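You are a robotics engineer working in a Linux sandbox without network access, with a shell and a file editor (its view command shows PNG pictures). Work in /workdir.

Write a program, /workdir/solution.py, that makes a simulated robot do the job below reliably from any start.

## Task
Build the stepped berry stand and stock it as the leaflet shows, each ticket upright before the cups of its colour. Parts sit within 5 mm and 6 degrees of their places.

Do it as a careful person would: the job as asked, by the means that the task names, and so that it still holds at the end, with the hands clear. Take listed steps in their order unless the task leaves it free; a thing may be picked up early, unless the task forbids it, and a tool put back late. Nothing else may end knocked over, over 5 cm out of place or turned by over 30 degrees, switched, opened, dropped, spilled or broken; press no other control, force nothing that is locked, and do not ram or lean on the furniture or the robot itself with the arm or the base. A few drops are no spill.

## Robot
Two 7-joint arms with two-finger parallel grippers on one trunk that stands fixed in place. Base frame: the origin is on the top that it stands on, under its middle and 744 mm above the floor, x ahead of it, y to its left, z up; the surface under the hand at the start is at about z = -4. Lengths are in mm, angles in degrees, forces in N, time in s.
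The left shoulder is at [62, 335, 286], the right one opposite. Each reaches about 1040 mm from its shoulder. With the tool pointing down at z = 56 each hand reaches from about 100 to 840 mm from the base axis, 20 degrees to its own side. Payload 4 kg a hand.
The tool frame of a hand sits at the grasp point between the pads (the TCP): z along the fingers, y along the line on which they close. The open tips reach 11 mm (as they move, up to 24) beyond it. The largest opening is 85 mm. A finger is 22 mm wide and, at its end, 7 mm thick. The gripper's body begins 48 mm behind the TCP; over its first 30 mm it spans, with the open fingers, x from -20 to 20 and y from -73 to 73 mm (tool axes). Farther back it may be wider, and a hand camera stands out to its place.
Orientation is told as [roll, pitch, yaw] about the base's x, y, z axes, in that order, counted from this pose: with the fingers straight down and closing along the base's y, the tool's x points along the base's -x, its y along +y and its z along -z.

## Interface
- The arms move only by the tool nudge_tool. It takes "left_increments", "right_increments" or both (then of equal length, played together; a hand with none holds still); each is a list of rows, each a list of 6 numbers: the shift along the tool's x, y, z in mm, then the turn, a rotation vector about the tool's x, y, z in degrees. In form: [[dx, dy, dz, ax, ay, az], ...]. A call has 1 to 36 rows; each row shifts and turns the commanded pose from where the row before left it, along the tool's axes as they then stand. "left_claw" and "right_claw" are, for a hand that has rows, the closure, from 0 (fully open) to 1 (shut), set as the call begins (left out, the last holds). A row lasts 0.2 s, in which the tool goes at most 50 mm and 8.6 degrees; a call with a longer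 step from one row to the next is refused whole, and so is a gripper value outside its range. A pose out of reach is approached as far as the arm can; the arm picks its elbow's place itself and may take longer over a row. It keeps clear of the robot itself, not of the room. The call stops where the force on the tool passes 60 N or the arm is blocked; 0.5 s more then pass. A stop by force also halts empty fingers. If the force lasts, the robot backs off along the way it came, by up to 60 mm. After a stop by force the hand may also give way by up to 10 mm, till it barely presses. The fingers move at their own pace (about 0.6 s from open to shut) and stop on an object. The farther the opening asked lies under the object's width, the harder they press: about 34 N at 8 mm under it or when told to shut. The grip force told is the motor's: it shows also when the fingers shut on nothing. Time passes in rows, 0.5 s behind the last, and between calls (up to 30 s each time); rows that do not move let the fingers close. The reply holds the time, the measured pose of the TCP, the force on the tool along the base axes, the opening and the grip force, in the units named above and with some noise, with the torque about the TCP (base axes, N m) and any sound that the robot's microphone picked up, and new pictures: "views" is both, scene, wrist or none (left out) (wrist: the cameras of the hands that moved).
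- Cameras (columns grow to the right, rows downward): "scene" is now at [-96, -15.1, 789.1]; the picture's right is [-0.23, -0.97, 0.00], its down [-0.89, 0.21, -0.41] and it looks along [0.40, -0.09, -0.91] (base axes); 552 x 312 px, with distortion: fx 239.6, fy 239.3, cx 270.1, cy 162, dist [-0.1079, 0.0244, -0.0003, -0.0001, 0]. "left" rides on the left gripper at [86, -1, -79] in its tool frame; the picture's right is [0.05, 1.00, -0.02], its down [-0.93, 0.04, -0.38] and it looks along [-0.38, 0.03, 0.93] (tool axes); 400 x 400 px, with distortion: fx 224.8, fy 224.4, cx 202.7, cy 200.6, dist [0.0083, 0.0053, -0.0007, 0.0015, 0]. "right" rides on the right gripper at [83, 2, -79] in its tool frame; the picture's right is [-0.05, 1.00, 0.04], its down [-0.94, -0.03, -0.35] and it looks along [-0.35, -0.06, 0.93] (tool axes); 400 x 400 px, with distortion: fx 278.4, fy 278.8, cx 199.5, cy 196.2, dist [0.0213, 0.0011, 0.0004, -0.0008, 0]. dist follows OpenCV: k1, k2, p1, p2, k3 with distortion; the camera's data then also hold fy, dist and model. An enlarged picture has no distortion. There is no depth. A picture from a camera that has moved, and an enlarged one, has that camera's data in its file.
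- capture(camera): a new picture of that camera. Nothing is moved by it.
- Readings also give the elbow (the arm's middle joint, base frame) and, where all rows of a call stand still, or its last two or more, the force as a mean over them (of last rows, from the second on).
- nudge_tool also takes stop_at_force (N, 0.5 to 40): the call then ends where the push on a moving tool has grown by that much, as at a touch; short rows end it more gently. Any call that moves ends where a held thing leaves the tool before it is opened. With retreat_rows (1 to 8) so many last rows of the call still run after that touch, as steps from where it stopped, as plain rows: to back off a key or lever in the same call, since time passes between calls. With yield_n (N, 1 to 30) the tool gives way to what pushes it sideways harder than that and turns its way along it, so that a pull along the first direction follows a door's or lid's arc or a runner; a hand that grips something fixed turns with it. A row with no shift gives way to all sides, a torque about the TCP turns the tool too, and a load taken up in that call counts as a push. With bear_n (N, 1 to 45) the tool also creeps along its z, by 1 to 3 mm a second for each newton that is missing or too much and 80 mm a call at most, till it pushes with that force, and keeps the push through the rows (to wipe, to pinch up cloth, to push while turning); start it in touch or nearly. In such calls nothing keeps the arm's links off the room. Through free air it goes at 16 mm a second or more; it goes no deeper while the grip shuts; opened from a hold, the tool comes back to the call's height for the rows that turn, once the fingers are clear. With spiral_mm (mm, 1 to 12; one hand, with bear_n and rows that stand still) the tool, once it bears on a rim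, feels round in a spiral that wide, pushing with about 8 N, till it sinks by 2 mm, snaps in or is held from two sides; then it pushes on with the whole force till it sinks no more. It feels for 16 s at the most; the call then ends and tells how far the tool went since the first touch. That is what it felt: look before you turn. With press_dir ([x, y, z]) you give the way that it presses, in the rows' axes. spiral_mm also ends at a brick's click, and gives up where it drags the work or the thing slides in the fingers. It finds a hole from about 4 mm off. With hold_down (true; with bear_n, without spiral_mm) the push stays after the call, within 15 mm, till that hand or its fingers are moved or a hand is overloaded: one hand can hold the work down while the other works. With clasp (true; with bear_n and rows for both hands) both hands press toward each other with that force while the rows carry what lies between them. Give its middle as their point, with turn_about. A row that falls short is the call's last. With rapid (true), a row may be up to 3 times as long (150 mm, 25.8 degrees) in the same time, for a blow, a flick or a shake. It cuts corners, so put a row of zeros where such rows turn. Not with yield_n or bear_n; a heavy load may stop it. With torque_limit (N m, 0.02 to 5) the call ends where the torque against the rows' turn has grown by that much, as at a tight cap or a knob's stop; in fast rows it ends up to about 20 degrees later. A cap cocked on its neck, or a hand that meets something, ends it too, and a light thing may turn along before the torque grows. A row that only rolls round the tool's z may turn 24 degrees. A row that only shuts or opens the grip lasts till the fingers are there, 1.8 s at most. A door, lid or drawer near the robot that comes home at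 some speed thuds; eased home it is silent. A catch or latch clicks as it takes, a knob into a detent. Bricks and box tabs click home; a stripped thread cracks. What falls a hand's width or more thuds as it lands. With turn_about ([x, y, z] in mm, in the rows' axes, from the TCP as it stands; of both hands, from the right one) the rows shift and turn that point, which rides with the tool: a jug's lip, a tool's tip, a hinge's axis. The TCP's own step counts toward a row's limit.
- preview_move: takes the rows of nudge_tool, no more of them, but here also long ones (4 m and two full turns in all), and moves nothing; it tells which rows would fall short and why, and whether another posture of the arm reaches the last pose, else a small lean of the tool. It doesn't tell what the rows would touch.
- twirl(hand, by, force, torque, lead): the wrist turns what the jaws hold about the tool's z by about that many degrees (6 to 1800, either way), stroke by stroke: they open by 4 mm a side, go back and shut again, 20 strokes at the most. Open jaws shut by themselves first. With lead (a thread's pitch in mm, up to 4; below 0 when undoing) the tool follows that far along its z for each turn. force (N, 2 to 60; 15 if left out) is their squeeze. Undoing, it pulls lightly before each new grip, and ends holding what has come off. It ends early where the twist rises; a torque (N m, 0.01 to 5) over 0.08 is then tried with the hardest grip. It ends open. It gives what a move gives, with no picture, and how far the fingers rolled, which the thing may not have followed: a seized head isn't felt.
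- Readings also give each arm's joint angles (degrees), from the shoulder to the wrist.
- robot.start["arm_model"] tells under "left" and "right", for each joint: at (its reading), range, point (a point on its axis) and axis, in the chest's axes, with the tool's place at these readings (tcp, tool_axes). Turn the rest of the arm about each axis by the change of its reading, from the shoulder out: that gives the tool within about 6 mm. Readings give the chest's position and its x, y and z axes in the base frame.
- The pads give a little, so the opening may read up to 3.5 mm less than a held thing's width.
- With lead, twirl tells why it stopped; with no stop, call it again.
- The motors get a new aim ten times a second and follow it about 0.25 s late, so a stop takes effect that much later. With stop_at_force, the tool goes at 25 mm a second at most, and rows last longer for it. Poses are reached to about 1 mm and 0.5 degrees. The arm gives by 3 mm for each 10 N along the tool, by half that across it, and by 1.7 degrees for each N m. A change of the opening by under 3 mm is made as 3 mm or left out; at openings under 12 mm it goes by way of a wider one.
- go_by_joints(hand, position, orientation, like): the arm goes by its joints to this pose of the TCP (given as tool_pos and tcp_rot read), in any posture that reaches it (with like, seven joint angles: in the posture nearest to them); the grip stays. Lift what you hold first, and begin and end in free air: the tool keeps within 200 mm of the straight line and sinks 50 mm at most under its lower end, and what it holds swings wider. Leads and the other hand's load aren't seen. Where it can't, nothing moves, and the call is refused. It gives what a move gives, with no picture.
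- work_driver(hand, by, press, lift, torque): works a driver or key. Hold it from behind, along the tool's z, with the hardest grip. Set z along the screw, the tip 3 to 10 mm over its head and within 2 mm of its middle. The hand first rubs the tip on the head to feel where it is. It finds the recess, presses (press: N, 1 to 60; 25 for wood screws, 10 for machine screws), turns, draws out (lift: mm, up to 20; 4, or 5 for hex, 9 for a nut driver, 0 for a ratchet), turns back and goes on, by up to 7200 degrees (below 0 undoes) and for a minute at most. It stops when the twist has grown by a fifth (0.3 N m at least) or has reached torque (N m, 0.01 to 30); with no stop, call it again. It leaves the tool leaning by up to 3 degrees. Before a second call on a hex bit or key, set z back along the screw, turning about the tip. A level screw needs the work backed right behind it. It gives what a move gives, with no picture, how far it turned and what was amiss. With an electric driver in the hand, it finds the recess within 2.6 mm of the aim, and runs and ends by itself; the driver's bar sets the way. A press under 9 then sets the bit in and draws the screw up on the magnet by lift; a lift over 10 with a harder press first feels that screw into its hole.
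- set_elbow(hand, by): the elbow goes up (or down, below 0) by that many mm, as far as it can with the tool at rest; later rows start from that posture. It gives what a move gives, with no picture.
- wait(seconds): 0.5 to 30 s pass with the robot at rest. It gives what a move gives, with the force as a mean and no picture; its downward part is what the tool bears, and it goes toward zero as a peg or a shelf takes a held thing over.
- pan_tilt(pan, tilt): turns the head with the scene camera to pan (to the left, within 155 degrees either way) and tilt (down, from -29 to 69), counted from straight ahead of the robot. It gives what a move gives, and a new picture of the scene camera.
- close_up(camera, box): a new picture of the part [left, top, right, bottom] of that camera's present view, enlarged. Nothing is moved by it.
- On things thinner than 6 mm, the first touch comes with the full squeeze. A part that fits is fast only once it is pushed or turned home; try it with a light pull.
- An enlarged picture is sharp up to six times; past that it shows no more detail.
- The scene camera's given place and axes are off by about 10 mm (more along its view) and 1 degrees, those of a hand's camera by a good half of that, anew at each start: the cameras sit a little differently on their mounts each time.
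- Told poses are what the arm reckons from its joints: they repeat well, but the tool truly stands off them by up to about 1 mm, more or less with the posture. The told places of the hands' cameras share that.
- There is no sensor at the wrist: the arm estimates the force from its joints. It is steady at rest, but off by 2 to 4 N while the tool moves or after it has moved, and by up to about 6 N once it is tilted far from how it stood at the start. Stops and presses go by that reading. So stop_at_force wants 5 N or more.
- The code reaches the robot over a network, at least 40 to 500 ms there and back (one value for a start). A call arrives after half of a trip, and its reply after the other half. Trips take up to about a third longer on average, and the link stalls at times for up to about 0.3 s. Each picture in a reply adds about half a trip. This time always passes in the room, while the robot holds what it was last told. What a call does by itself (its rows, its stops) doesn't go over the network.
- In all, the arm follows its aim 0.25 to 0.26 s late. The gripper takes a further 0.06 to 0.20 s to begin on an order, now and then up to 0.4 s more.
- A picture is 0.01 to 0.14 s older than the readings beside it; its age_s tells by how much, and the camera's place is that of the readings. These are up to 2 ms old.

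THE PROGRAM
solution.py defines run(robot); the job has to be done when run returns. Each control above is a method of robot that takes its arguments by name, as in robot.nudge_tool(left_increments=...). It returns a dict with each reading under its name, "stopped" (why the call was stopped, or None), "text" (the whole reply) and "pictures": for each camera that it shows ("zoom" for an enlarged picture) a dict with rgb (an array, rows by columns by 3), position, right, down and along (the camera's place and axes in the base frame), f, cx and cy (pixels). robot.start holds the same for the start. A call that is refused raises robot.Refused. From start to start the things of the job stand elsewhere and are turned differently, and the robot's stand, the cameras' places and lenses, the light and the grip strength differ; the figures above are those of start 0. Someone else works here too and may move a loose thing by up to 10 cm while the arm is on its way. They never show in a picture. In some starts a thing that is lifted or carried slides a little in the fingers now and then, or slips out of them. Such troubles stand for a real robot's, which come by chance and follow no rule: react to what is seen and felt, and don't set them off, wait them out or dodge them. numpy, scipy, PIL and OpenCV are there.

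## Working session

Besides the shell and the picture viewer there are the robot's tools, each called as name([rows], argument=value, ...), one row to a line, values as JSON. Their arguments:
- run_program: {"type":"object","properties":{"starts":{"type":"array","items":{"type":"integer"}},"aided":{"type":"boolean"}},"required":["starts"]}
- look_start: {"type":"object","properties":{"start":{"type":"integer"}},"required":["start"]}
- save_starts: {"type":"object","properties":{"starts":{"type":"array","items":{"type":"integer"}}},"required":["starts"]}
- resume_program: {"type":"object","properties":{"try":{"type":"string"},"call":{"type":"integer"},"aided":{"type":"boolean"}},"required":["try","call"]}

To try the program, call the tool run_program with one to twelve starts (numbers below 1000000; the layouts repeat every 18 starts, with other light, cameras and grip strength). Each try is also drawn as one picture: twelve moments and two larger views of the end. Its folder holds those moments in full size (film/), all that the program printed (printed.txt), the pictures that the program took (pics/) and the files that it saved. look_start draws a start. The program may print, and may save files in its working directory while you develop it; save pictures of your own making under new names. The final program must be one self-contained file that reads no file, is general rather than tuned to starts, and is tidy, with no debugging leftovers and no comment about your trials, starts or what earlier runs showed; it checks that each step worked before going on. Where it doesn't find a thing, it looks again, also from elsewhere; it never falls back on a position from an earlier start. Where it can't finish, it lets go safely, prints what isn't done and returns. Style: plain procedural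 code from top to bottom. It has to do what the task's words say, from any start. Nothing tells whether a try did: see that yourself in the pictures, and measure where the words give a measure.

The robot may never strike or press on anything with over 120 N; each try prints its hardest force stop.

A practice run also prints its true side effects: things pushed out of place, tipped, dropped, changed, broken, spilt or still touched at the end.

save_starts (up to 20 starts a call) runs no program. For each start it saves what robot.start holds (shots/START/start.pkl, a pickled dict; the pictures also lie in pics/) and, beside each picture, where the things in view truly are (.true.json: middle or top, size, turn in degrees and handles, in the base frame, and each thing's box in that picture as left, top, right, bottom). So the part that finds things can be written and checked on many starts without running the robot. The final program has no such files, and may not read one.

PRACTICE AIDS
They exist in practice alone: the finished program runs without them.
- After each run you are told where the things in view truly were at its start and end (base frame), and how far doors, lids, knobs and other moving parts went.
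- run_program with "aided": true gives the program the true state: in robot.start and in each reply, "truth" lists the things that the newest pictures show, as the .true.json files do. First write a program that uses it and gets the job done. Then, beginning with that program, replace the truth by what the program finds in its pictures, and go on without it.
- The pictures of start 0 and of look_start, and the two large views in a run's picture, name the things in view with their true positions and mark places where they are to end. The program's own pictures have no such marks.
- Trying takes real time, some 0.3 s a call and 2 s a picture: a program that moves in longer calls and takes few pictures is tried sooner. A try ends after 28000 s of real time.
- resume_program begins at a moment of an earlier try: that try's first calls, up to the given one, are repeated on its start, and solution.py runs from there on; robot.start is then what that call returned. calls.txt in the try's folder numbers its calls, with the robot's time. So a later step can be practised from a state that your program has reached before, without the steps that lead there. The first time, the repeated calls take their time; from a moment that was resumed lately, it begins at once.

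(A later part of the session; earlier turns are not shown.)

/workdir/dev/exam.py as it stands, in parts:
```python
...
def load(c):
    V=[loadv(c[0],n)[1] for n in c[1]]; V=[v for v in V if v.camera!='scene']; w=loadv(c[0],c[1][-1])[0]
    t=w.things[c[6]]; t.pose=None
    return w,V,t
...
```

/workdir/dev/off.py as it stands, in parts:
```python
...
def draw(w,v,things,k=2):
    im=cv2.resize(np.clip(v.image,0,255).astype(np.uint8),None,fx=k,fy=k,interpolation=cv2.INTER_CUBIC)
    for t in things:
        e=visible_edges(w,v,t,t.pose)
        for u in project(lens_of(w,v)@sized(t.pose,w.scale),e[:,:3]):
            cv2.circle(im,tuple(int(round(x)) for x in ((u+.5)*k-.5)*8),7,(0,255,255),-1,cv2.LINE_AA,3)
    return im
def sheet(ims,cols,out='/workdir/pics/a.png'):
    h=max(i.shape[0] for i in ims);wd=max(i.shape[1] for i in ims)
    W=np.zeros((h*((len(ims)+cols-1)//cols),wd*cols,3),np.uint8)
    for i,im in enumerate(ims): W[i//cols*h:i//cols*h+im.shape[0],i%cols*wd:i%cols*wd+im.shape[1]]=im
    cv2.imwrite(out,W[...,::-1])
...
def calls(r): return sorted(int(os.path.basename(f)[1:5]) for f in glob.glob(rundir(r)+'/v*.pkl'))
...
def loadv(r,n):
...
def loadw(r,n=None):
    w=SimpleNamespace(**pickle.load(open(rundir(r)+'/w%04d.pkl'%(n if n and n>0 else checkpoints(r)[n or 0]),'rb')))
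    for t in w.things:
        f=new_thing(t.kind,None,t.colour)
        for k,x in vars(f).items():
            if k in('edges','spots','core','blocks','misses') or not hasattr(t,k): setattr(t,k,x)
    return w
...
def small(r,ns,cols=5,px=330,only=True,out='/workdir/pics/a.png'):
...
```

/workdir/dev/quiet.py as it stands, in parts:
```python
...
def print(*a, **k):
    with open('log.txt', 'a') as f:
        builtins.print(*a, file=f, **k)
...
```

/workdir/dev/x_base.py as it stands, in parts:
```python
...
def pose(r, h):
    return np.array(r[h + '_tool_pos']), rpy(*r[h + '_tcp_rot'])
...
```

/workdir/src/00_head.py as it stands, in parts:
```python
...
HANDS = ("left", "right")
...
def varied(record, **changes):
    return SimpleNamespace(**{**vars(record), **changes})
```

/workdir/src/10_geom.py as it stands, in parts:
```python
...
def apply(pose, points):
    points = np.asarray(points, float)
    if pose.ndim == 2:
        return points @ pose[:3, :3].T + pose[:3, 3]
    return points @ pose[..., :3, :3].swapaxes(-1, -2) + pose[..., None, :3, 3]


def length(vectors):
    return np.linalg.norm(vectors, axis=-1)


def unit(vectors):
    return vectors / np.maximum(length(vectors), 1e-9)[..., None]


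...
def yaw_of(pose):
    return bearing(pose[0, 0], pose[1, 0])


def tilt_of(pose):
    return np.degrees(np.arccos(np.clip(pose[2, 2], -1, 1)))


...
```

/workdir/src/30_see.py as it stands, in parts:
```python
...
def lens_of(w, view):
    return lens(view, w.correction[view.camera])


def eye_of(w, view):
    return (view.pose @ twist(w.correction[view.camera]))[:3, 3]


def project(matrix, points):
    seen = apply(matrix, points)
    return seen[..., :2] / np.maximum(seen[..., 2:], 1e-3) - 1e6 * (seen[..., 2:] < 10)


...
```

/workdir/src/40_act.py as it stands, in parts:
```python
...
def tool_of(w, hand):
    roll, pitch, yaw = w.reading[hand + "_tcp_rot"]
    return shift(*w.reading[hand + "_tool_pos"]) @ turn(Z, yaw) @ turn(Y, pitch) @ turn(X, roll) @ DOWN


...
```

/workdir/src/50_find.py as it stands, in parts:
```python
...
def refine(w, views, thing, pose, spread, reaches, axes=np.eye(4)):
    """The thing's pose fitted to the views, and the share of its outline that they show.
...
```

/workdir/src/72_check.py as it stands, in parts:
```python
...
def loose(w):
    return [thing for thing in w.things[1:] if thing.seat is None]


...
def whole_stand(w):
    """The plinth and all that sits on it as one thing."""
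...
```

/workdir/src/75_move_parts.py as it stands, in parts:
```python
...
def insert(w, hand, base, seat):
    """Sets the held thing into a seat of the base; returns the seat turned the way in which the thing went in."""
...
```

```bash
cd /workdir && cat > /tmp/a.py <<'E'
import sys; sys.path.insert(0,'/workdir/dev')
from off import *
for r in ('068_start123457','068_start2003','068_start2007'):
    w=loadw(r); print(r,w.scale,w.table,w.plinth.pose[:3,3],yaw_of(w.plinth.pose)); print(w.correction)
r='068_start123457'
print(calls(r)[60:110])
for n in (277,280,284,357,360,364):
    w,v=loadv(r,n); print(n,w.plinth.pose[:3,3],yaw_of(w.plinth.pose), w.held['right'].pose[:3,3], tool_of(w,'right')[:3,:3].T.ravel())
small(r,[n for n in calls(r) if 288<n<=368],6,300)
E
python3 /tmp/a.py; grep TRUE runs/068_start2003/log.txt | awk 'NR%5==4' | cut -c1-70;  grep TRUE runs/068_start2007/log.txt | awk 'NR%5==4'| cut -c1-70
```

```text
068_start123457 0.9689797726773607 -5.5857352072856035 [400.34 -38.58  -5.59] -88.35531978449578
{'left': array([ 4.89,  0.08,  3.7 ,  0.04, -0.05,  0.35,  0.11]), 'right': array([4.54, 0.18, 5.15, 0.13, 0.16, 0.59, 0.06]), 'scene': array([  4.77,  -4.51, -14.24,  -0.41,   0.58,  -0.61,  -0.05])}
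068_start2003 0.9397364900782377 -0.5340332988907921 [352.97 -21.28  -0.53] -77.40442149059325
{'left': array([ -0.56,  -0.96, -12.53,  -0.29,   0.03,   0.36,  -0.09]), 'right': array([ 0.03, -2.85,  9.32, -0.4 ,  0.54,  0.82,  0.04]), 'scene': array([ 1.73,  2.57, 11.38, -0.  , -0.21, -0.35,  0.04])}
068_start2007 1.008198027374381 -2.94202810884169 [293.77 151.05  -2.94] -90.35687630913061
{'left': array([-5.3 , -0.98, -7.13, -0.14,  0.29,  0.48, -0.17]), 'right': array([ 0.06, -1.36, -0.31,  0.11, -0.32, -0.79,  0.06]), 'scene': array([ 7.73,  4.96, -3.11,  0.59,  0.7 , -0.35, -0.01])}
[179, 180, 182, 186, 190, 193, 195, 197, 199, 202, 206, 207, 209, 213, 217, 220, 240, 242, 262, 264, 273, 277, 278, 280, 284, 288, 292, 316, 318, 341, 343, 353, 357, 358, 360, 364, 368, 374, 377, 380, 383, 386, 400, 402, 453, 455, 478, 481, 484, 487]
277 [403.03 -39.69  -5.59] -88.24627422959675 [348.51  29.95 114.3 ] [ 0.9   0.19 -0.39  0.2  -0.98 -0.   -0.38 -0.08 -0.92]
280 [400.97 -38.42  -5.59] -88.28268646368271 [345.88  30.43  56.64] [ 0.9   0.19 -0.4   0.2  -0.98 -0.   -0.39 -0.08 -0.92]
284 [400.3  -38.58  -5.59] -88.18219393324526 [345.27  30.57  39.49] [ 0.91  0.19 -0.38  0.2  -0.98 -0.   -0.37 -0.08 -0.92]
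357 [401.14 -38.44  -5.59] -88.42545180255136 [409.52  33.25 144.25] [ 0.89  0.19 -0.41  0.21 -0.98  0.   -0.4  -0.09 -0.91]
360 [401.3  -38.47  -5.59] -88.29373173646441 [410.05  32.45  88.3 ] [ 0.9   0.18 -0.4   0.2  -0.98  0.01 -0.39 -0.09 -0.92]
364 [401.3  -38.54  -5.59] -88.12549199021116 [408.32  33.54  69.76] [ 0.88  0.19 -0.43  0.21 -0.98  0.   -0.42 -0.09 -0.9 ]
   [278] TRUE [ 0.51  0.02 -0.49] tilt 1 est 0.1 F [1.6, -0.2, 0.4]
   [341] TRUE [-0.59 -1.2  -1.73] tilt 1 est 0.1 F [-0.4, 0.8, 1.0]
   [411] TRUE [-0.35 -1.16 -0.78] tilt 0 est 0.8 F [0.3, -0.2, 1.4]
   [485] TRUE [-0.49 -0.43 -0.66] tilt 2 est 0.3 F [-1.4, -1.2, 0.7]
   [571] TRUE [ 0.16 -0.31 -0.32] tilt 1 est 0.3 F [-0.5, 0.4, 1.2]
   [629] TRUE [-0.6  -0.48 -0.48] tilt 1 est 1.5 F [-0.1, 0.6, 2.1]
   [709] TRUE [-0.12 -1.21 -0.73] tilt 2 est 1.1 F [0.5, 0.4, 2.4]
   [793] TRUE [-14.67  66.09 -19.8 ] tilt 0 est 1.2 F [-0.7, -0.5, 2.2
   [864] TRUE [-0.36 -1.1  -0.85] tilt 2 est 0.3 F [-0.7, -0.6, 2.2]
   [299] TRUE [ 0.27 -0.42 -0.48] tilt 1 est 0.1 F [0.4, -0.7, -0.4]
   [397] TRUE [ 1.14 -0.09 -0.49] tilt 0 est 0.5 F [0.0, 0.5, 1.3]
   [478] TRUE [ 0.79 -0.75 -0.92] tilt 0 est 0.7 F [1.1, 0.8, 1.1]
   [555] TRUE [-0.66 -0.49 -1.15] tilt 2 est 0.6 F [-1.7, 0.9, 2.3]
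   [623] TRUE [-0.96 -1.32 -0.34] tilt 1 est 0.5 F [-2.3, 1.7, 2.5]
   [700] TRUE [ 0.5  -0.02 -0.95] tilt 0 est 0.1 F [0.6, -0.5, 0.7]
   [768] TRUE [  0.13  72.7  -19.83] tilt 0 est 0.1 F [0.3, 1.2, 2.9]
   [844] TRUE [-0.62 -0.08 -1.16] tilt 0 est 0.6 F [0.5, -0.9, 1.9]
   [905] TRUE [ 0.58 -0.79 -0.4 ] tilt 1 est 0.1 F [1.2, 0.1, 1.3]
```

View /workdir/pics/a.png

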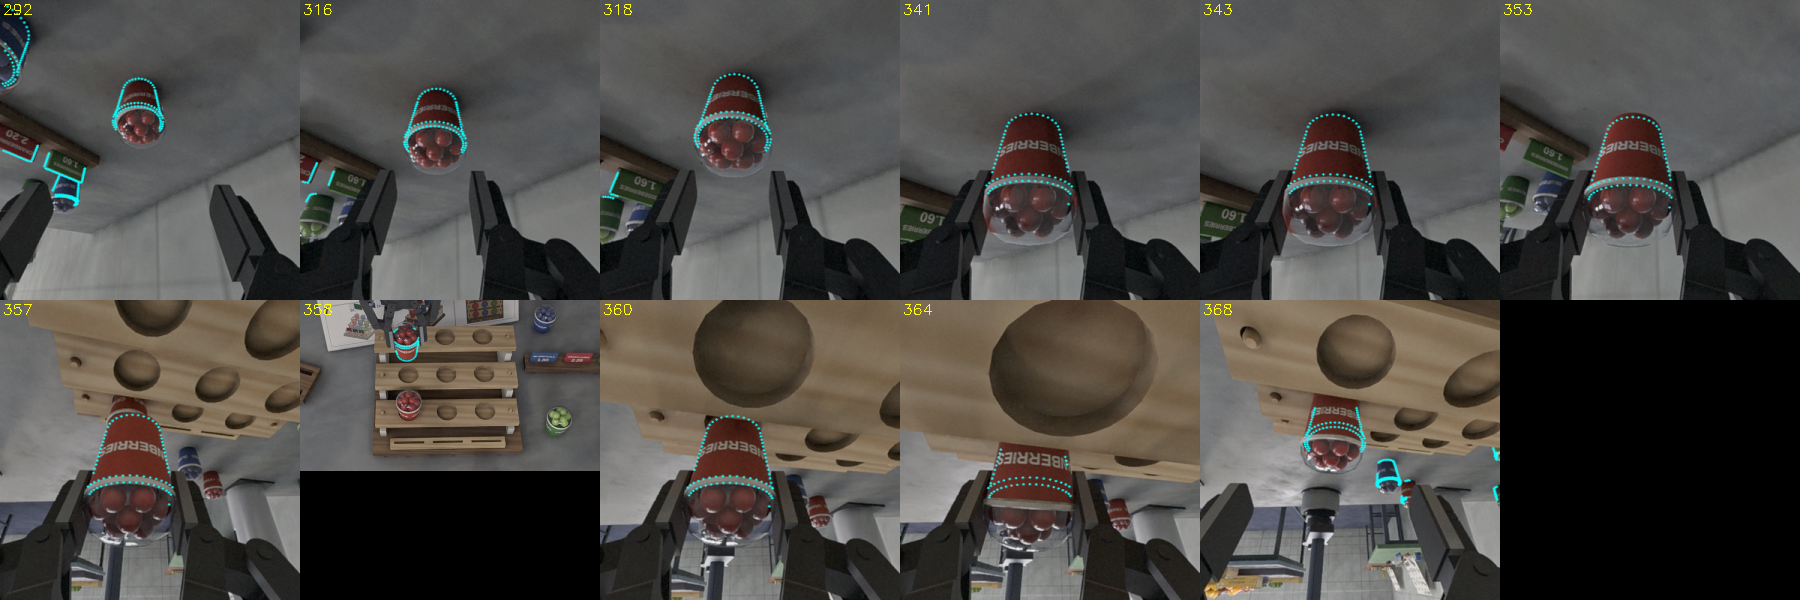

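save_starts(starts=[123457])

```text
shots/123457: start.pkl, pics/000_scene.true.json, pics/000_right.true.json, pics/000_left.true.json
```

```bash
cd /workdir && python3 - <<'E'
import json,glob
for s in (123457,13,31):
    d=json.load(open(glob.glob(f'shots/{s}/pics/*scene*.true.json')[0]))
    d=d if isinstance(d,list) else d.get('things',d)
    for t in d:
        if any(k in t['name'] for k in('plinth','berry cup')): print(s,{k:v for k,v in t.items() if k!='box'})
E
cat > /tmp/a.py <<'E'
import sys; sys.path.insert(0,'/workdir/dev')
from off import *
r='068_start123457'
ims=[]
for n in (292,316,318,341,343,353):
    w,v=loadv(r,n); c=min([t for t in w.things if t.kind=='cup' and t.pose is not None],key=lambda t:length(t.pose[:2,3]-[636,-374]))
    print(n,c.pose[:3,3],tool_of(w,'right')[:3,3],eye_of(w,v),v.focal)
    if n in(318,341,353):
        im=draw(w,v,[c],3); p=project(lens_of(w,v),apply(c.pose,30*Z)[None])[0]*3
        x,y=p.astype(int); ims.append((255*(im[max(y-300,0):y+300,x-300:x+300]/255)**.6).astype(np.uint8))
sheet(ims,3)
E
python3 /tmp/a.py; grep -n "def cup_shape" -A32 src/20_shapes.py; grep -n "^def refine" -A48 src/50_find.py
```

```text
123457 {'name': 'grooved plinth', 'centre': [400.0, -39.0, 11.0], 'size': [280.0, 234.0, 33.0], 'yaw': -88.0, 'tilt': 0, 'foot_top_z': [-6.0, 27.0]}
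123457 {'name': 'cranberry cup', 'centre': [283.0, -502.0, 26.0], 'size': [46.0, 45.0, 64.0], 'yaw': 87.0, 'tilt': 0, 'foot_top_z': [-6.0, 58.0]}
123457 {'name': 'cranberry cup', 'centre': [636.0, -374.0, 26.0], 'size': [46.0, 45.0, 64.0], 'yaw': 28.0, 'tilt': 0, 'foot_top_z': [-6.0, 58.0]}
123457 {'name': 'cranberry cup', 'centre': [118.0, -199.0, 26.0], 'size': [46.0, 45.0, 64.0], 'yaw': -89.0, 'tilt': 0, 'foot_top_z': [-6.0, 58.0]}
123457 {'name': 'blueberry cup', 'centre': [596.0, -258.0, 26.0], 'size': [46.0, 45.0, 64.0], 'yaw': -68.0, 'tilt': 0, 'foot_top_z': [-6.0, 58.0]}
123457 {'name': 'blueberry cup', 'centre': [197.0, -109.0, 26.0], 'size': [46.0, 45.0, 64.0], 'yaw': 110.0, 'tilt': 0, 'foot_top_z': [-6.0, 58.0]}
123457 {'name': 'blueberry cup', 'centre': [414.0, -437.0, 26.0], 'size': [46.0, 45.0, 64.0], 'yaw': 80.0, 'tilt': 0, 'foot_top_z': [-6.0, 58.0]}
123457 {'name': 'gooseberry cup', 'centre': [340.0, -253.0, 26.0], 'size': [46.0, 45.0, 64.0], 'yaw': 63.0, 'tilt': 0, 'foot_top_z': [-6.0, 58.0]}
123457 {'name': 'gooseberry cup', 'centre': [345.0, -407.0, 26.0], 'size': [46.0, 45.0, 64.0], 'yaw': 144.0, 'tilt': 0, 'foot_top_z': [-6.0, 58.0]}
13 {'name': 'grooved plinth', 'centre': [400.0, -39.0, 11.0], 'size': [280.0, 234.0, 33.0], 'yaw': -88.0, 'tilt': 0, 'foot_top_z': [-6.0, 27.0]}
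13 {'name': 'cranberry cup', 'centre': [283.0, -502.0, 26.0], 'size': [46.0, 45.0, 64.0], 'yaw': 87.0, 'tilt': 0, 'foot_top_z': [-6.0, 58.0]}
13 {'name': 'cranberry cup', 'centre': [636.0, -374.0, 26.0], 'size': [46.0, 45.0, 64.0], 'yaw': 28.0, 'tilt': 0, 'foot_top_z': [-6.0, 58.0]}
13 {'name': 'cranberry cup', 'centre': [118.0, -199.0, 26.0], 'size': [46.0, 45.0, 64.0], 'yaw': -89.0, 'tilt': 0, 'foot_top_z': [-6.0, 58.0]}
13 {'name': 'blueberry cup', 'centre': [596.0, -258.0, 26.0], 'size': [46.0, 45.0, 64.0], 'yaw': -68.0, 'tilt': 0, 'foot_top_z': [-6.0, 58.0]}
13 {'name': 'blueberry cup', 'centre': [197.0, -109.0, 26.0], 'size': [46.0, 45.0, 64.0], 'yaw': 110.0, 'tilt': 0, 'foot_top_z': [-6.0, 58.0]}
13 {'name': 'blueberry cup', 'centre': [414.0, -437.0, 26.0], 'size': [46.0, 45.0, 64.0], 'yaw': 80.0, 'tilt': 0, 'foot_top_z': [-6.0, 58.0]}
13 {'name': 'gooseberry cup', 'centre': [340.0, -253.0, 26.0], 'size': [46.0, 45.0, 64.0], 'yaw': 63.0, 'tilt': 0, 'foot_top_z': [-6.0, 58.0]}
13 {'name': 'gooseberry cup', 'centre': [345.0, -407.0, 26.0], 'size': [46.0, 45.0, 64.0], 'yaw': 144.0, 'tilt': 0, 'foot_top_z': [-6.0, 58.0]}
31 {'name': 'grooved plinth', 'centre': [400.0, -39.0, 11.0], 'size': [280.0, 234.0, 33.0], 'yaw': -88.0, 'tilt': 0, 'foot_top_z': [-6.0, 27.0]}
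31 {'name': 'cranberry cup', 'centre': [283.0, -502.0, 26.0], 'size': [46.0, 45.0, 64.0], 'yaw': 87.0, 'tilt': 0, 'foot_top_z': [-6.0, 58.0]}
31 {'name': 'cranberry cup', 'centre': [636.0, -374.0, 26.0], 'size': [46.0, 45.0, 64.0], 'yaw': 28.0, 'tilt': 0, 'foot_top_z': [-6.0, 58.0]}
31 {'name': 'cranberry cup', 'centre': [118.0, -199.0, 26.0], 'size': [46.0, 45.0, 64.0], 'yaw': -89.0, 'tilt': 0, 'foot_top_z': [-6.0, 58.0]}
31 {'name': 'blueberry cup', 'centre': [596.0, -258.0, 26.0], 'size': [46.0, 45.0, 64.0], 'yaw': -68.0, 'tilt': 0, 'foot_top_z': [-6.0, 58.0]}
31 {'name': 'blueberry cup', 'centre': [197.0, -109.0, 26.0], 'size': [46.0, 45.0, 64.0], 'yaw': 110.0, 'tilt': 0, 'foot_top_z': [-6.0, 58.0]}
31 {'name': 'blueberry cup', 'centre': [414.0, -437.0, 26.0], 'size': [46.0, 45.0, 64.0], 'yaw': 80.0, 'tilt': 0, 'foot_top_z': [-6.0, 58.0]}
31 {'name': 'gooseberry cup', 'centre': [340.0, -253.0, 26.0], 'size': [46.0, 45.0, 64.0], 'yaw': 63.0, 'tilt': 0, 'foot_top_z': [-6.0, 58.0]}
31 {'name': 'gooseberry cup', 'centre': [345.0, -407.0, 26.0], 'size': [46.0, 45.0, 64.0], 'yaw': 144.0, 'tilt': 0, 'foot_top_z': [-6.0, 58.0]}
292 [ 635.84 -371.68   -5.54] [ 663.  -338.6  134.6] [ 730.67 -269.38  168.23] 272.4
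316 [ 635.94 -375.33   -5.47] [ 653.3 -355.3   96.9] [ 721.13 -286.68  131.33] 272.4
318 [ 635.12 -375.9    -5.42] [ 636.8 -374.4   81.7] [ 704.83 -305.48  115.83] 272.4
341 [ 634.96 -375.64   -5.39] [ 636.7 -373.7   45.2] [ 704.02 -304.08   79.25] 272.4
343 [ 633.47 -376.49   -3.18] [ 636.1 -373.6   47.2] [ 703.   -304.08   81.54] 272.4
353 [ 634.3  -377.38   71.69] [ 636.4 -374.5  121.1] [ 703.13 -304.68  155.35] 272.4
131:def cup_shape(tint):
132-    c = CUP
133-    collar = circle(0, 0, c.neck, c.rim_radius, 48)
134-    edges = [solid_edges(circle(0, 0, 0, c.foot_radius), circle(0, 0, c.neck, c.neck_radius), tint, 3, "low wall"),
135-             solid_edges(collar, circle(0, 0, c.rim, c.rim_radius, 48), BRIGHT, 8, "low high"),
136-             ring_edges(circle(0, 0, c.rim, c.mouth_radius, 48), -BRIGHT, 8)]
137-    spots = np.vstack([circle(0, 0, z, radius, 8) for z, radius in ((2, 15), (25, 18), (49, 18), (58, 9))])
138-    body = [moved([block([-19, -7, 30], [19, 7, c.neck])], spin) for spin in turn(Z, [0, 45, 90, 135])]
139-    return np.vstack(edges), np.vstack([block([-14, -14, c.rim], [14, 14, 0.93 * c.height]), *body]), spots
140-
141-
142-def leaflet_shape():
143-    size = LEAFLET.width, LEAFLET.height
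144-    blocks = [block([-size[0] / 2, 0, -6], [size[0] / 2, size[1], 0])]
145-    spots = oblong(0, size[1] / 2, 0, *np.subtract(size, 50))
146-    return ring_edges(oblong(0, size[1] / 2, 0, *size), BRIGHT, 12), np.array(blocks), spots
147-
148-
149-def new_thing(kind, pose=None, colour=None):
150-    """A thing has edges to fit, spots that show its paint, a core that hides its own edges and blocks to avoid."""
151-    shape, paint = {"plinth": (plinth_shape, "wood"), "side": (side_shape, "white"), "tread": (tread_shape, "wood"),
152-                    "ticket": (ticket_shape, colour), "cup": (cup_shape, colour), "slot": (slot_shape, "wood"),
153-                    "leaflet": (leaflet_shape, "white")}[kind]
154-    edges, core, spots = shape(COLOURS[colour]) if colour else shape()
155-    blocks = core
156-    if kind == "cup":
157-        blocks = np.array([rod(24 * Z, CUP.rim * Z, CUP.rim_radius), block([-18, -18, -1], [18, 18, 30], 9)])
158-    return SimpleNamespace(kind=kind, colour=colour, name=f"{colour or ''} {kind}".strip(), pose=pose, edges=edges,
159-                           spots=spots, paint=paint, core=core, blocks=blocks, seat=None, rack=None, last_seen=None,
160-                           anchor=pose, misses=dict.fromkeys(HANDS, 0), snags=[], sunk=RACK.depth * (kind in THIN))
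161-
162-
163-def sized(pose, scale):
102:def refine(w, views, thing, pose, spread, reaches, axes=np.eye(4)):
103-    """The thing's pose fitted to the views, and the share of its outline that they show.
104-
105-    The spread holds the leeway along and about the given axes.
106-    """
107-    support = 0.0
108-    for stage in (reaches[:-1], reaches[-2:]):
109-        sights = [(view, edges) for view in views if len(edges := visible_edges(w, view, thing, pose)) > 11]
110-        if not sights:
111-            return pose, 0.0
112-        middle = shift(*middle_of(w, thing, pose)) @ axes
113-        before = np.array([lens_of(w, view) @ middle for view, _ in sights])
114-        after = sized(inverse(middle) @ pose, w.scale)
115-        values, _, shares = fit(sights, lambda v: before @ twist(v) @ after, spread, stage)
116-        pose = middle @ twist(values) @ inverse(middle) @ pose
117-        support = np.average(shares, weights=[len(edges) for _, edges in sights])
118-    return pose, support
119-
120-
121-def painted(w, views, thing, pose):
122-    """Share of the thing's spots that show its paint; those behind other parts or on the robot's mast cannot."""
123-    shown, blocks = [0.7], np.vstack([part_blocks(w, [thing]), swollen(mast_blocks()[1:-1], 14)])
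124-    for view in views:
125-        spots = apply(sized(pose, w.scale), thing.spots)
126-        spots = spots[open_to(w, view, spots)]
127-        paint = sample(paint_map(w, view, thing.paint), project(lens_of(w, view), spots))
128-        shown += list(paint * ~hidden(spots, eye_of(w, view), blocks, -3))
129-    return np.mean(shown)
130-
131-
132-def settle(w, views, thing, start, spread, axes=np.eye(4)):
133-    reach = int(np.clip(max(spread[:2]) * views[0].focal / length(eye_of(w, views[0]) - start[:3, 3]), 4, 12))
134-    return refine(w, views, thing, start, spread, [reach, reach] + [reach, 7, 5] * (spread is ANYHOW) + [3, 2, 2], axes)
135-
136-
137-def best_match(w, views, thing, starts, spread):
138-    """The best of the fits from several starting poses, and the trust that its outline and paint deserve."""
139-    fits = [settle(w, views, thing, start, spread) for start in starts]
140-    fits = [(pose, support * min(1.0, painted(w, views, thing, pose) / 0.65) - 0.08 * (tilt_of(pose) > 110))
141-            for pose, support in fits]
142-    return max(fits, key=lambda pair: pair[1], default=(None, 0.0))
143-
144-
145-def locate(w, view, thing, spread, axes=np.eye(4)):
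146-    """Pose and support of a thing that stands within a few spreads of where it is expected."""
147-    middle = shift(*middle_of(w, thing, thing.pose)) @ axes
148-    axis = np.argmax(spread[3:])
149-    angles = np.linspace(-3, 3, 6 * int(np.ceil(spread[3 + axis] / 4)) + 1) * spread[3 + axis]
150-    turns = middle @ turn(np.eye(3)[axis], angles) @ inverse(middle) @ thing.pose
```

View /workdir/pics/a.png

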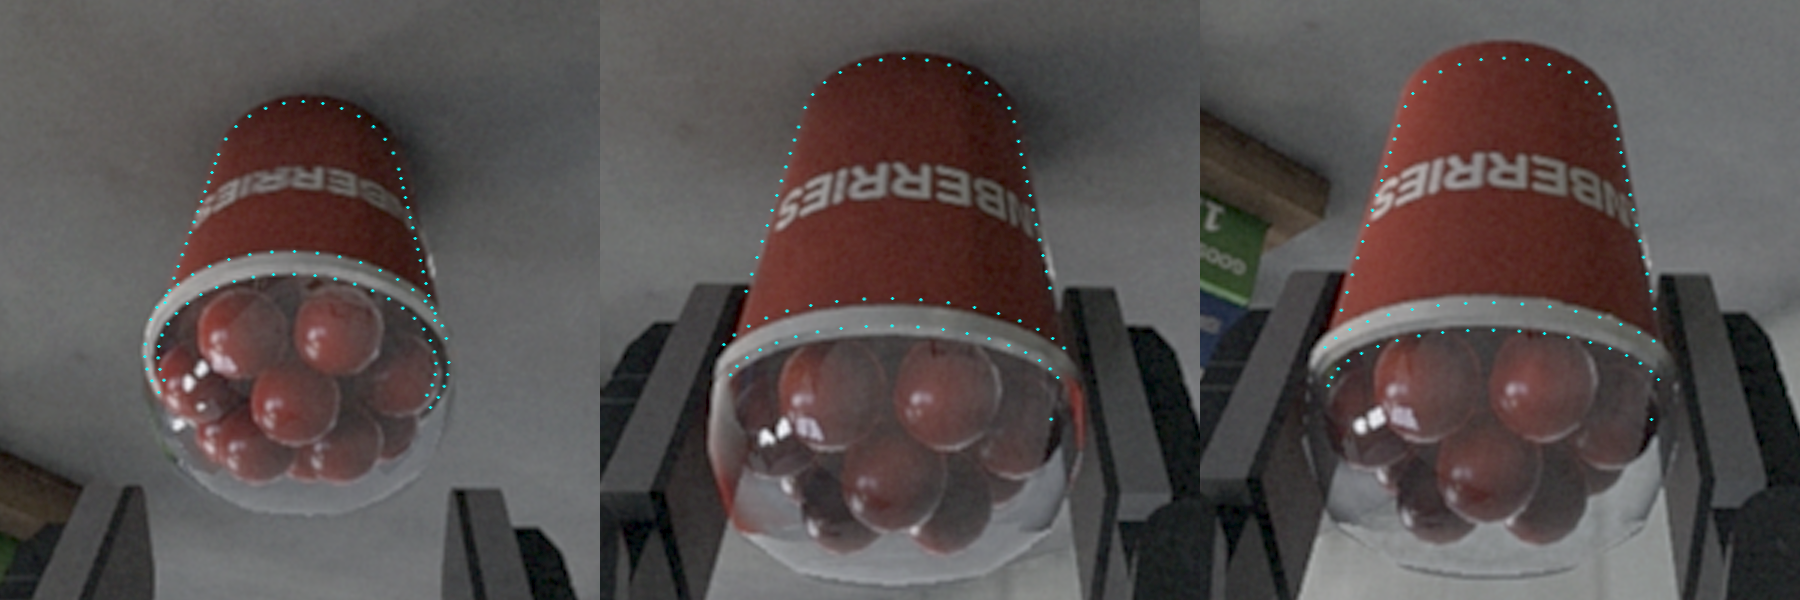

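```bash
cd /workdir && for d in runs/*; do n=$(ls $d/v*.pkl 2>/dev/null | wc -l); [ $n -gt 100 ] && echo -n "$(basename $d):$n "; done; echo; nproc; df -h /workdir | tail -1
cat > /tmp/a.py <<'E'
import sys; sys.path.insert(0,'/workdir/dev')
from off import *
from multiprocessing import Pool
def one(r):
    out=[]; prev=None; st={h:[] for h in HANDS}; cu={h:[] for h in HANDS}
    try:
      for n in calls(r):
        w,v=loadv(r,n)
        if v.camera=='scene': continue
        v.maps={}
        h=v.camera; t=w.held[h]
        if t and t.kind=='cup' and prev and not prev[0].held[h] and prev[1].camera==h:
            pw,pv=prev; c=pw.things[[x is t for x in w.things].index(True)]
            if c.pose is not None and tilt_of(c.pose)<5:
                p0,s0=refine(pw,[pv],c,c.pose,[1.5,1.5,.3,.1,.1,1],[4,3,2,2])
                p1,s1=refine(pw,[pv],c,c.pose,[3,3,3,.1,.1,1],[6,4,3,2,2])
                x=tool_of(pw,h)[:3,0].copy(); x[2]=0; x=unit(x)
                cu[h].append((p1[2,3]-pw.table,(p1-p0)[:3,3]@x,s0,s1))
        if t and t.kind=='cup' and length(t.pose[:2,3]-w.plinth.pose[:2,3])<125 and prev[0].held[h] and length(prev[0].held[h].pose[:2,3]-t.pose[:2,3])<8 and 30<prev[0].held[h].pose[2,3]-t.pose[2,3]:
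            p,s=refine(varied(w,things=loose(w)),[v],whole_stand(w),w.plinth.pose,[3,3,3,.15,.15,.5],[8,5,3,2,2])
            if s>.5: st[h].append(p[2,3]-w.table)
        prev=w,v
    except Exception as e: return r+' '+repr(e)
    return '\n'.join('%s %s n%d cup dz %.1f±%.1f  dx %.1f±%.1f sup %.2f>%.2f | stand dz %.1f±%.1f'%(r,h[0],len(cu[h]),*[f(np.array(cu[h])[:,i]) for i in(0,1) for f in(np.mean,np.std)],*np.mean(cu[h],0)[2:],np.mean(st[h] or [np.nan]),np.std(st[h] or [0])) for h in HANDS if cu[h])
rs=[os.path.basename(d) for d in sorted(glob.glob('/workdir/runs/0[4-6]*')) if len(glob.glob(d+'/v*.pkl'))>130]
with Pool(4) as p:
    for s in p.imap(one,rs): print(s)
E
OMP_NUM_THREADS=1 timeout 550 python3 /tmp/a.py
```

```text
010_start2:106 011_start1:114 019_start0:226 019_start1:179 019_start6:140 020_start1:145 020_start11:224 020_start12:227 020_start3:140 020_start7:165 020_start8:205 021_start10:237 021_start13:170 021_start14:202 021_start16:222 021_start17:238 021_start2:223 021_start5:211 021_start7:225 021_start8:249 021_start9:233 023_start13:218 023_start14:223 023_start15:312 023_start4:217 023_start5:231 023_start8:220 028_start15:134 035_start72:222 035_start73:203 035_start74:241 035_start75:405 035_start78:254 035_start79:195 043_start73:214 043_start75:216 043_start78:315 043_start79:235 043_start81:236 043_start82:251 048_start75:101 049_start1:190 049_start73:222 049_start78:182 049_start79:260 049_start81:195 049_start82:301 052_start1:380 052_start104:313 052_start79:267 052_start82:320 056_start1:242 056_start104:189 056_start78:211 056_start82:205 057_start110:220 057_start114:207 057_start115:247 057_start117:203 057_start119:212 057_start120:213 057_start124:224 057_start125:234 058_start104:126 058_start117:159 058_start119:136 058_start124:135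 058_start125:144 058_start79:169 059_start104:116 060_start1:197 060_start125:215 060_start79:227 060_start82:203 061_start110:624 061_start114:688 061_start120:700 061_start125:388 062_start115:289 062_start119:292 062_start124:385 062_start81:290 065_start1011:146 068_start123457:367 068_start2003:208 068_start2007:210 
2
/dev/vda        252G   18G   64G  22% /
043_start73 l n5 cup dz 0.3±0.5  dx -0.0±0.1 sup 0.78>0.78 | stand dz -0.7±0.4
043_start73 r n5 cup dz 0.1±0.3  dx -0.2±0.2 sup 0.75>0.77 | stand dz -1.2±0.3
043_start75 r n9 cup dz 0.2±0.2  dx -0.0±0.1 sup 0.78>0.78 | stand dz -0.7±0.4
043_start78 l n4 cup dz 0.1±0.6  dx 0.1±0.4 sup 0.83>0.83 | stand dz 0.1±0.1
043_start78 r n8 cup dz 0.0±0.4  dx 0.1±0.5 sup 0.70>0.72 | stand dz -0.3±0.3
043_start79 l n9 cup dz 0.0±0.3  dx -0.1±0.1 sup 0.75>0.77 | stand dz -0.6±0.1
043_start79 r n6 cup dz -0.2±0.9  dx -0.3±0.9 sup 0.69>0.73 | stand dz 0.4±0.2
043_start81 l n5 cup dz 0.1±0.3  dx -0.1±0.1 sup 0.80>0.80 | stand dz -0.2±0.1
043_start81 r n4 cup dz 0.7±0.4  dx 0.3±0.4 sup 0.82>0.83 | stand dz -0.6±0.2
043_start82 l n2 cup dz -0.7±0.2  dx -0.9±0.3 sup 0.69>0.72 | stand dz -0.1±0.0
043_start82 r n13 cup dz 0.0±0.7  dx -0.2±0.3 sup 0.79>0.79 | stand dz 0.0±0.3
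049_start1 l n8 cup dz -1.0±0.4  dx -0.8±0.4 sup 0.65>0.73 | stand dz nan±0.0
049_start1 r n26 cup dz -0.1±0.7  dx -0.4±0.4 sup 0.77>0.81 | stand dz nan±0.0
049_start73 l n8 cup dz 0.4±0.3  dx -0.2±0.2 sup 0.69>0.69 | stand dz nan±0.0
049_start73 r n31 cup dz 1.1±0.7  dx -0.0±0.2 sup 0.81>0.82 | stand dz nan±0.0
049_start78 l n25 cup dz 0.7±0.8  dx 0.1±0.3 sup 0.78>0.79 | stand dz nan±0.0
049_start78 r n3 cup dz 0.5±0.1  dx -0.1±0.1 sup 0.85>0.86 | stand dz nan±0.0
049_start79 l n11 cup dz -0.7±0.8  dx -0.6±0.5 sup 0.59>0.65 | stand dz nan±0.0
049_start79 r n37 cup dz -0.3±0.9  dx -0.8±0.8 sup 0.63>0.69 | stand dz nan±0.0
049_start81 l n16 cup dz 1.0±0.4  dx 0.2±0.2 sup 0.71>0.73 | stand dz nan±0.0
049_start81 r n14 cup dz 0.5±0.5  dx -0.1±0.3 sup 0.83>0.83 | stand dz nan±0.0
049_start82 l n8 cup dz -0.3±0.6  dx -1.0±0.6 sup 0.55>0.62 | stand dz nan±0.0
049_start82 r n43 cup dz -0.2±0.6  dx -0.5±0.4 sup 0.73>0.77 | stand dz nan±0.0
052_start1 l n18 cup dz -0.4±0.6  dx -0.8±0.4 sup 0.70>0.78 | stand dz nan±0.0
052_start1 r n12 cup dz 0.5±0.8  dx -0.4±0.5 sup 0.80>0.85 | stand dz nan±0.0
052_start104 l n18 cup dz -0.4±0.6  dx -0.8±0.4 sup 0.70>0.78 | stand dz nan±0.0
052_start104 r n12 cup dz 0.5±0.8  dx -0.4±0.5 sup 0.80>0.85 | stand dz nan±0.0
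052_start79 l n16 cup dz 0.0±0.8  dx -0.0±0.8 sup 0.66>0.71 | stand dz nan±0.0
052_start79 r n15 cup dz -0.4±0.7  dx -0.7±0.6 sup 0.64>0.68 | stand dz nan±0.0
052_start82 l n12 cup dz -0.3±0.5  dx -0.5±0.5 sup 0.69>0.74 | stand dz nan±0.0
052_start82 r n10 cup dz -0.1±0.8  dx -0.6±0.5 sup 0.64>0.75 | stand dz nan±0.0
056_start1 l n18 cup dz -0.9±0.5  dx -0.9±0.5 sup 0.75>0.80 | stand dz nan±0.0
056_start1 r n9 cup dz -0.1±0.4  dx -0.2±0.2 sup 0.87>0.86 | stand dz nan±0.0
056_start104 l n18 cup dz -0.9±0.5  dx -0.9±0.5 sup 0.75>0.80 | stand dz nan±0.0
056_start104 r n9 cup dz -0.1±0.4  dx -0.2±0.2 sup 0.87>0.86 | stand dz nan±0.0
056_start78 l n18 cup dz -0.2±0.7  dx -0.5±0.5 sup 0.75>0.78 | stand dz nan±0.0
056_start78 r n10 cup dz -0.3±0.4  dx -0.6±0.3 sup 0.77>0.81 | stand dz nan±0.0
056_start82 l n9 cup dz -0.4±0.6  dx -0.9±0.6 sup 0.61>0.67 | stand dz nan±0.0
056_start82 r n18 cup dz -1.3±0.4  dx -1.1±0.6 sup 0.59>0.71 | stand dz nan±0.0
057_start110 l n4 cup dz 0.2±0.6  dx -0.1±0.2 sup 0.80>0.78 | stand dz 0.2±0.7
057_start110 r n5 cup dz -0.0±0.1  dx -0.2±0.1 sup 0.72>0.76 | stand dz -0.2±0.2
057_start114 l n6 cup dz 0.0±0.5  dx -0.2±0.4 sup 0.80>0.81 | stand dz 0.0±0.3
057_start114 r n3 cup dz -0.5±0.4  dx -0.4±0.3 sup 0.95>0.95 | stand dz -1.0±0.6
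057_start115 l n4 cup dz -0.8±0.4  dx -0.6±0.2 sup 0.78>0.80 | stand dz -0.5±0.2
057_start115 r n5 cup dz 0.1±0.7  dx -0.1±0.4 sup 0.78>0.79 | stand dz -0.2±0.2
057_start117 l n4 cup dz 0.4±1.4  dx -0.6±0.6 sup 0.61>0.72 | stand dz -0.3±0.2
057_start119 l n6 cup dz 1.1±0.8  dx 0.2±0.1 sup 0.79>0.84 | stand dz 0.2±0.4
057_start119 r n3 cup dz -0.3±0.4  dx -0.2±0.2 sup 0.84>0.84 | stand dz -0.5±0.2
057_start120 l n8 cup dz -0.4±0.5  dx -0.4±0.3 sup 0.70>0.75 | stand dz 0.0±0.5
057_start120 r n1 cup dz -0.0±0.0  dx -0.1±0.0 sup 0.67>0.65 | stand dz -0.2±0.0
057_start124 l n3 cup dz -0.3±0.4  dx -0.5±0.3 sup 0.61>0.61 | stand dz -0.7±0.1
057_start124 r n6 cup dz 0.3±0.5  dx -0.1±0.2 sup 0.78>0.80 | stand dz -0.4±0.1
057_start125 l n5 cup dz -1.2±0.4  dx -1.0±0.4 sup 0.71>0.75 | stand dz -0.4±0.5
057_start125 r n6 cup dz -0.5±0.8  dx -0.3±0.4 sup 0.73>0.75 | stand dz -0.6±0.3
058_start117 l n15 cup dz -0.1±0.7  dx -0.2±0.4 sup 0.72>0.74 | stand dz nan±0.0
058_start117 r n7 cup dz 0.2±0.2  dx 0.0±0.1 sup 0.77>0.77 | stand dz nan±0.0
058_start119 l n12 cup dz 0.9±1.1  dx 0.2±0.5 sup 0.79>0.86 | stand dz nan±0.0
058_start119 r n7 cup dz 0.1±0.4  dx -0.2±0.1 sup 0.81>0.82 | stand dz nan±0.0
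058_start124 l n10 cup dz 0.2±0.5  dx -0.1±0.3 sup 0.68>0.69 | stand dz nan±0.0
058_start124 r n8 cup dz 0.5±0.2  dx 0.2±0.1 sup 0.82>0.82 | stand dz nan±0.0
058_start125 l n10 cup dz -0.4±0.8  dx -0.4±0.5 sup 0.73>0.77 | stand dz nan±0.0
058_start125 r n9 cup dz -0.3±0.4  dx -0.3±0.3 sup 0.78>0.81 | stand dz nan±0.0
058_start79 l n13 cup dz -0.2±0.7  dx -0.3±0.5 sup 0.51>0.57 | stand dz nan±0.0
058_start79 r n15 cup dz -0.3±0.5  dx -0.4±0.5 sup 0.67>0.70 | stand dz nan±0.0
060_start1 l n18 cup dz -0.2±0.9  dx -0.7±0.9 sup 0.74>0.80 | stand dz nan±0.0
060_start1 r n15 cup dz -0.0±0.4  dx -0.6±0.7 sup 0.75>0.76 | stand dz nan±0.0
060_start125 l n18 cup dz -0.2±0.9  dx -0.7±0.9 sup 0.74>0.80 | stand dz nan±0.0
060_start125 r n15 cup dz -0.0±0.4  dx -0.6±0.7 sup 0.75>0.76 | stand dz nan±0.0
060_start79 l n9 cup dz -0.1±0.5  dx -0.3±0.3 sup 0.68>0.78 | stand dz nan±0.0
060_start79 r n26 cup dz 0.7±0.6  dx -0.4±0.7 sup 0.62>0.68 | stand dz nan±0.0
060_start82 l n14 cup dz 0.0±0.3  dx -0.7±0.7 sup 0.68>0.73 | stand dz nan±0.0
060_start82 r n16 cup dz -0.2±0.3  dx -1.0±0.8 sup 0.69>0.74 | stand dz nan±0.0
061_start110 l n5 cup dz 13.2±25.5  dx -0.3±0.3 sup 0.69>0.74 | stand dz -0.7±0.7
061_start110 r n7 cup dz -0.0±0.3  dx -0.3±0.3 sup 0.80>0.80 | stand dz -0.2±0.1
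061_start114 l n8 cup dz 15.7±27.0  dx 0.8±0.5 sup 0.77>0.79 | stand dz -0.0±0.4
061_start114 r n6 cup dz 32.7±34.7  dx -0.3±0.5 sup 0.33>0.33 | stand dz -0.3±0.7
061_start120 l n7 cup dz 0.0±0.4  dx -0.3±0.6 sup 0.71>0.72 | stand dz -0.2±0.4
061_start120 r n5 cup dz 16.1±30.7  dx 0.8±0.5 sup 0.70>0.77 | stand dz -0.1±0.4
061_start125 l n5 cup dz -0.5±1.0  dx -1.0±1.0 sup 0.75>0.83 | stand dz -0.2±0.2
061_start125 r n8 cup dz -0.3±0.6  dx -0.3±0.6 sup 0.69>0.73 | stand dz -0.7±0.3
062_start115 l n7 cup dz 13.1±32.6  dx -0.4±0.5 sup 0.79>0.79 | stand dz -0.7±0.5
062_start115 r n5 cup dz 0.1±0.2  dx -0.4±0.2 sup 0.86>0.87 | stand dz -0.5±0.5
062_start119 l n6 cup dz 1.0±0.7  dx 0.3±0.3 sup 0.81>0.84 | stand dz 0.1±0.6
062_start119 r n6 cup dz 0.5±0.5  dx 0.0±0.1 sup 0.85>0.86 | stand dz -0.5±0.3
062_start124 l n7 cup dz -0.1±0.5  dx -0.3±0.4 sup 0.80>0.81 | stand dz -0.6±0.2
062_start124 r n5 cup dz 0.3±0.2  dx 0.1±0.2 sup 0.78>0.79 | stand dz -0.1±0.1
062_start81 l n5 cup dz 0.6±0.1  dx -0.1±0.3 sup 0.85>0.85 | stand dz -0.2±0.1
062_start81 r n8 cup dz 0.4±0.3  dx -0.0±0.2 sup 0.82>0.82 | stand dz -0.8±0.6

068_start123457 r n2 cup dz 0.6±0.6  dx 0.5±0.8 sup 0.72>0.74 | stand dz 1.5±0.2
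068_start2003 l n8 cup dz -0.2±0.5  dx -0.6±0.5 sup 0.79>0.81 | stand dz -0.7±0.4
068_start2003 r n1 cup dz -0.1±0.0  dx -0.6±0.0 sup 0.75>0.78 | stand dz -0.1±0.0
068_start2007 l n2 cup dz -0.1±0.3  dx -0.3±0.3 sup 0.75>0.76 | stand dz -0.4±0.1
068_start2007 r n7 cup dz -0.0±0.6  dx -0.8±0.6 sup 0.74>0.80 | stand dz -0.2±0.5
```

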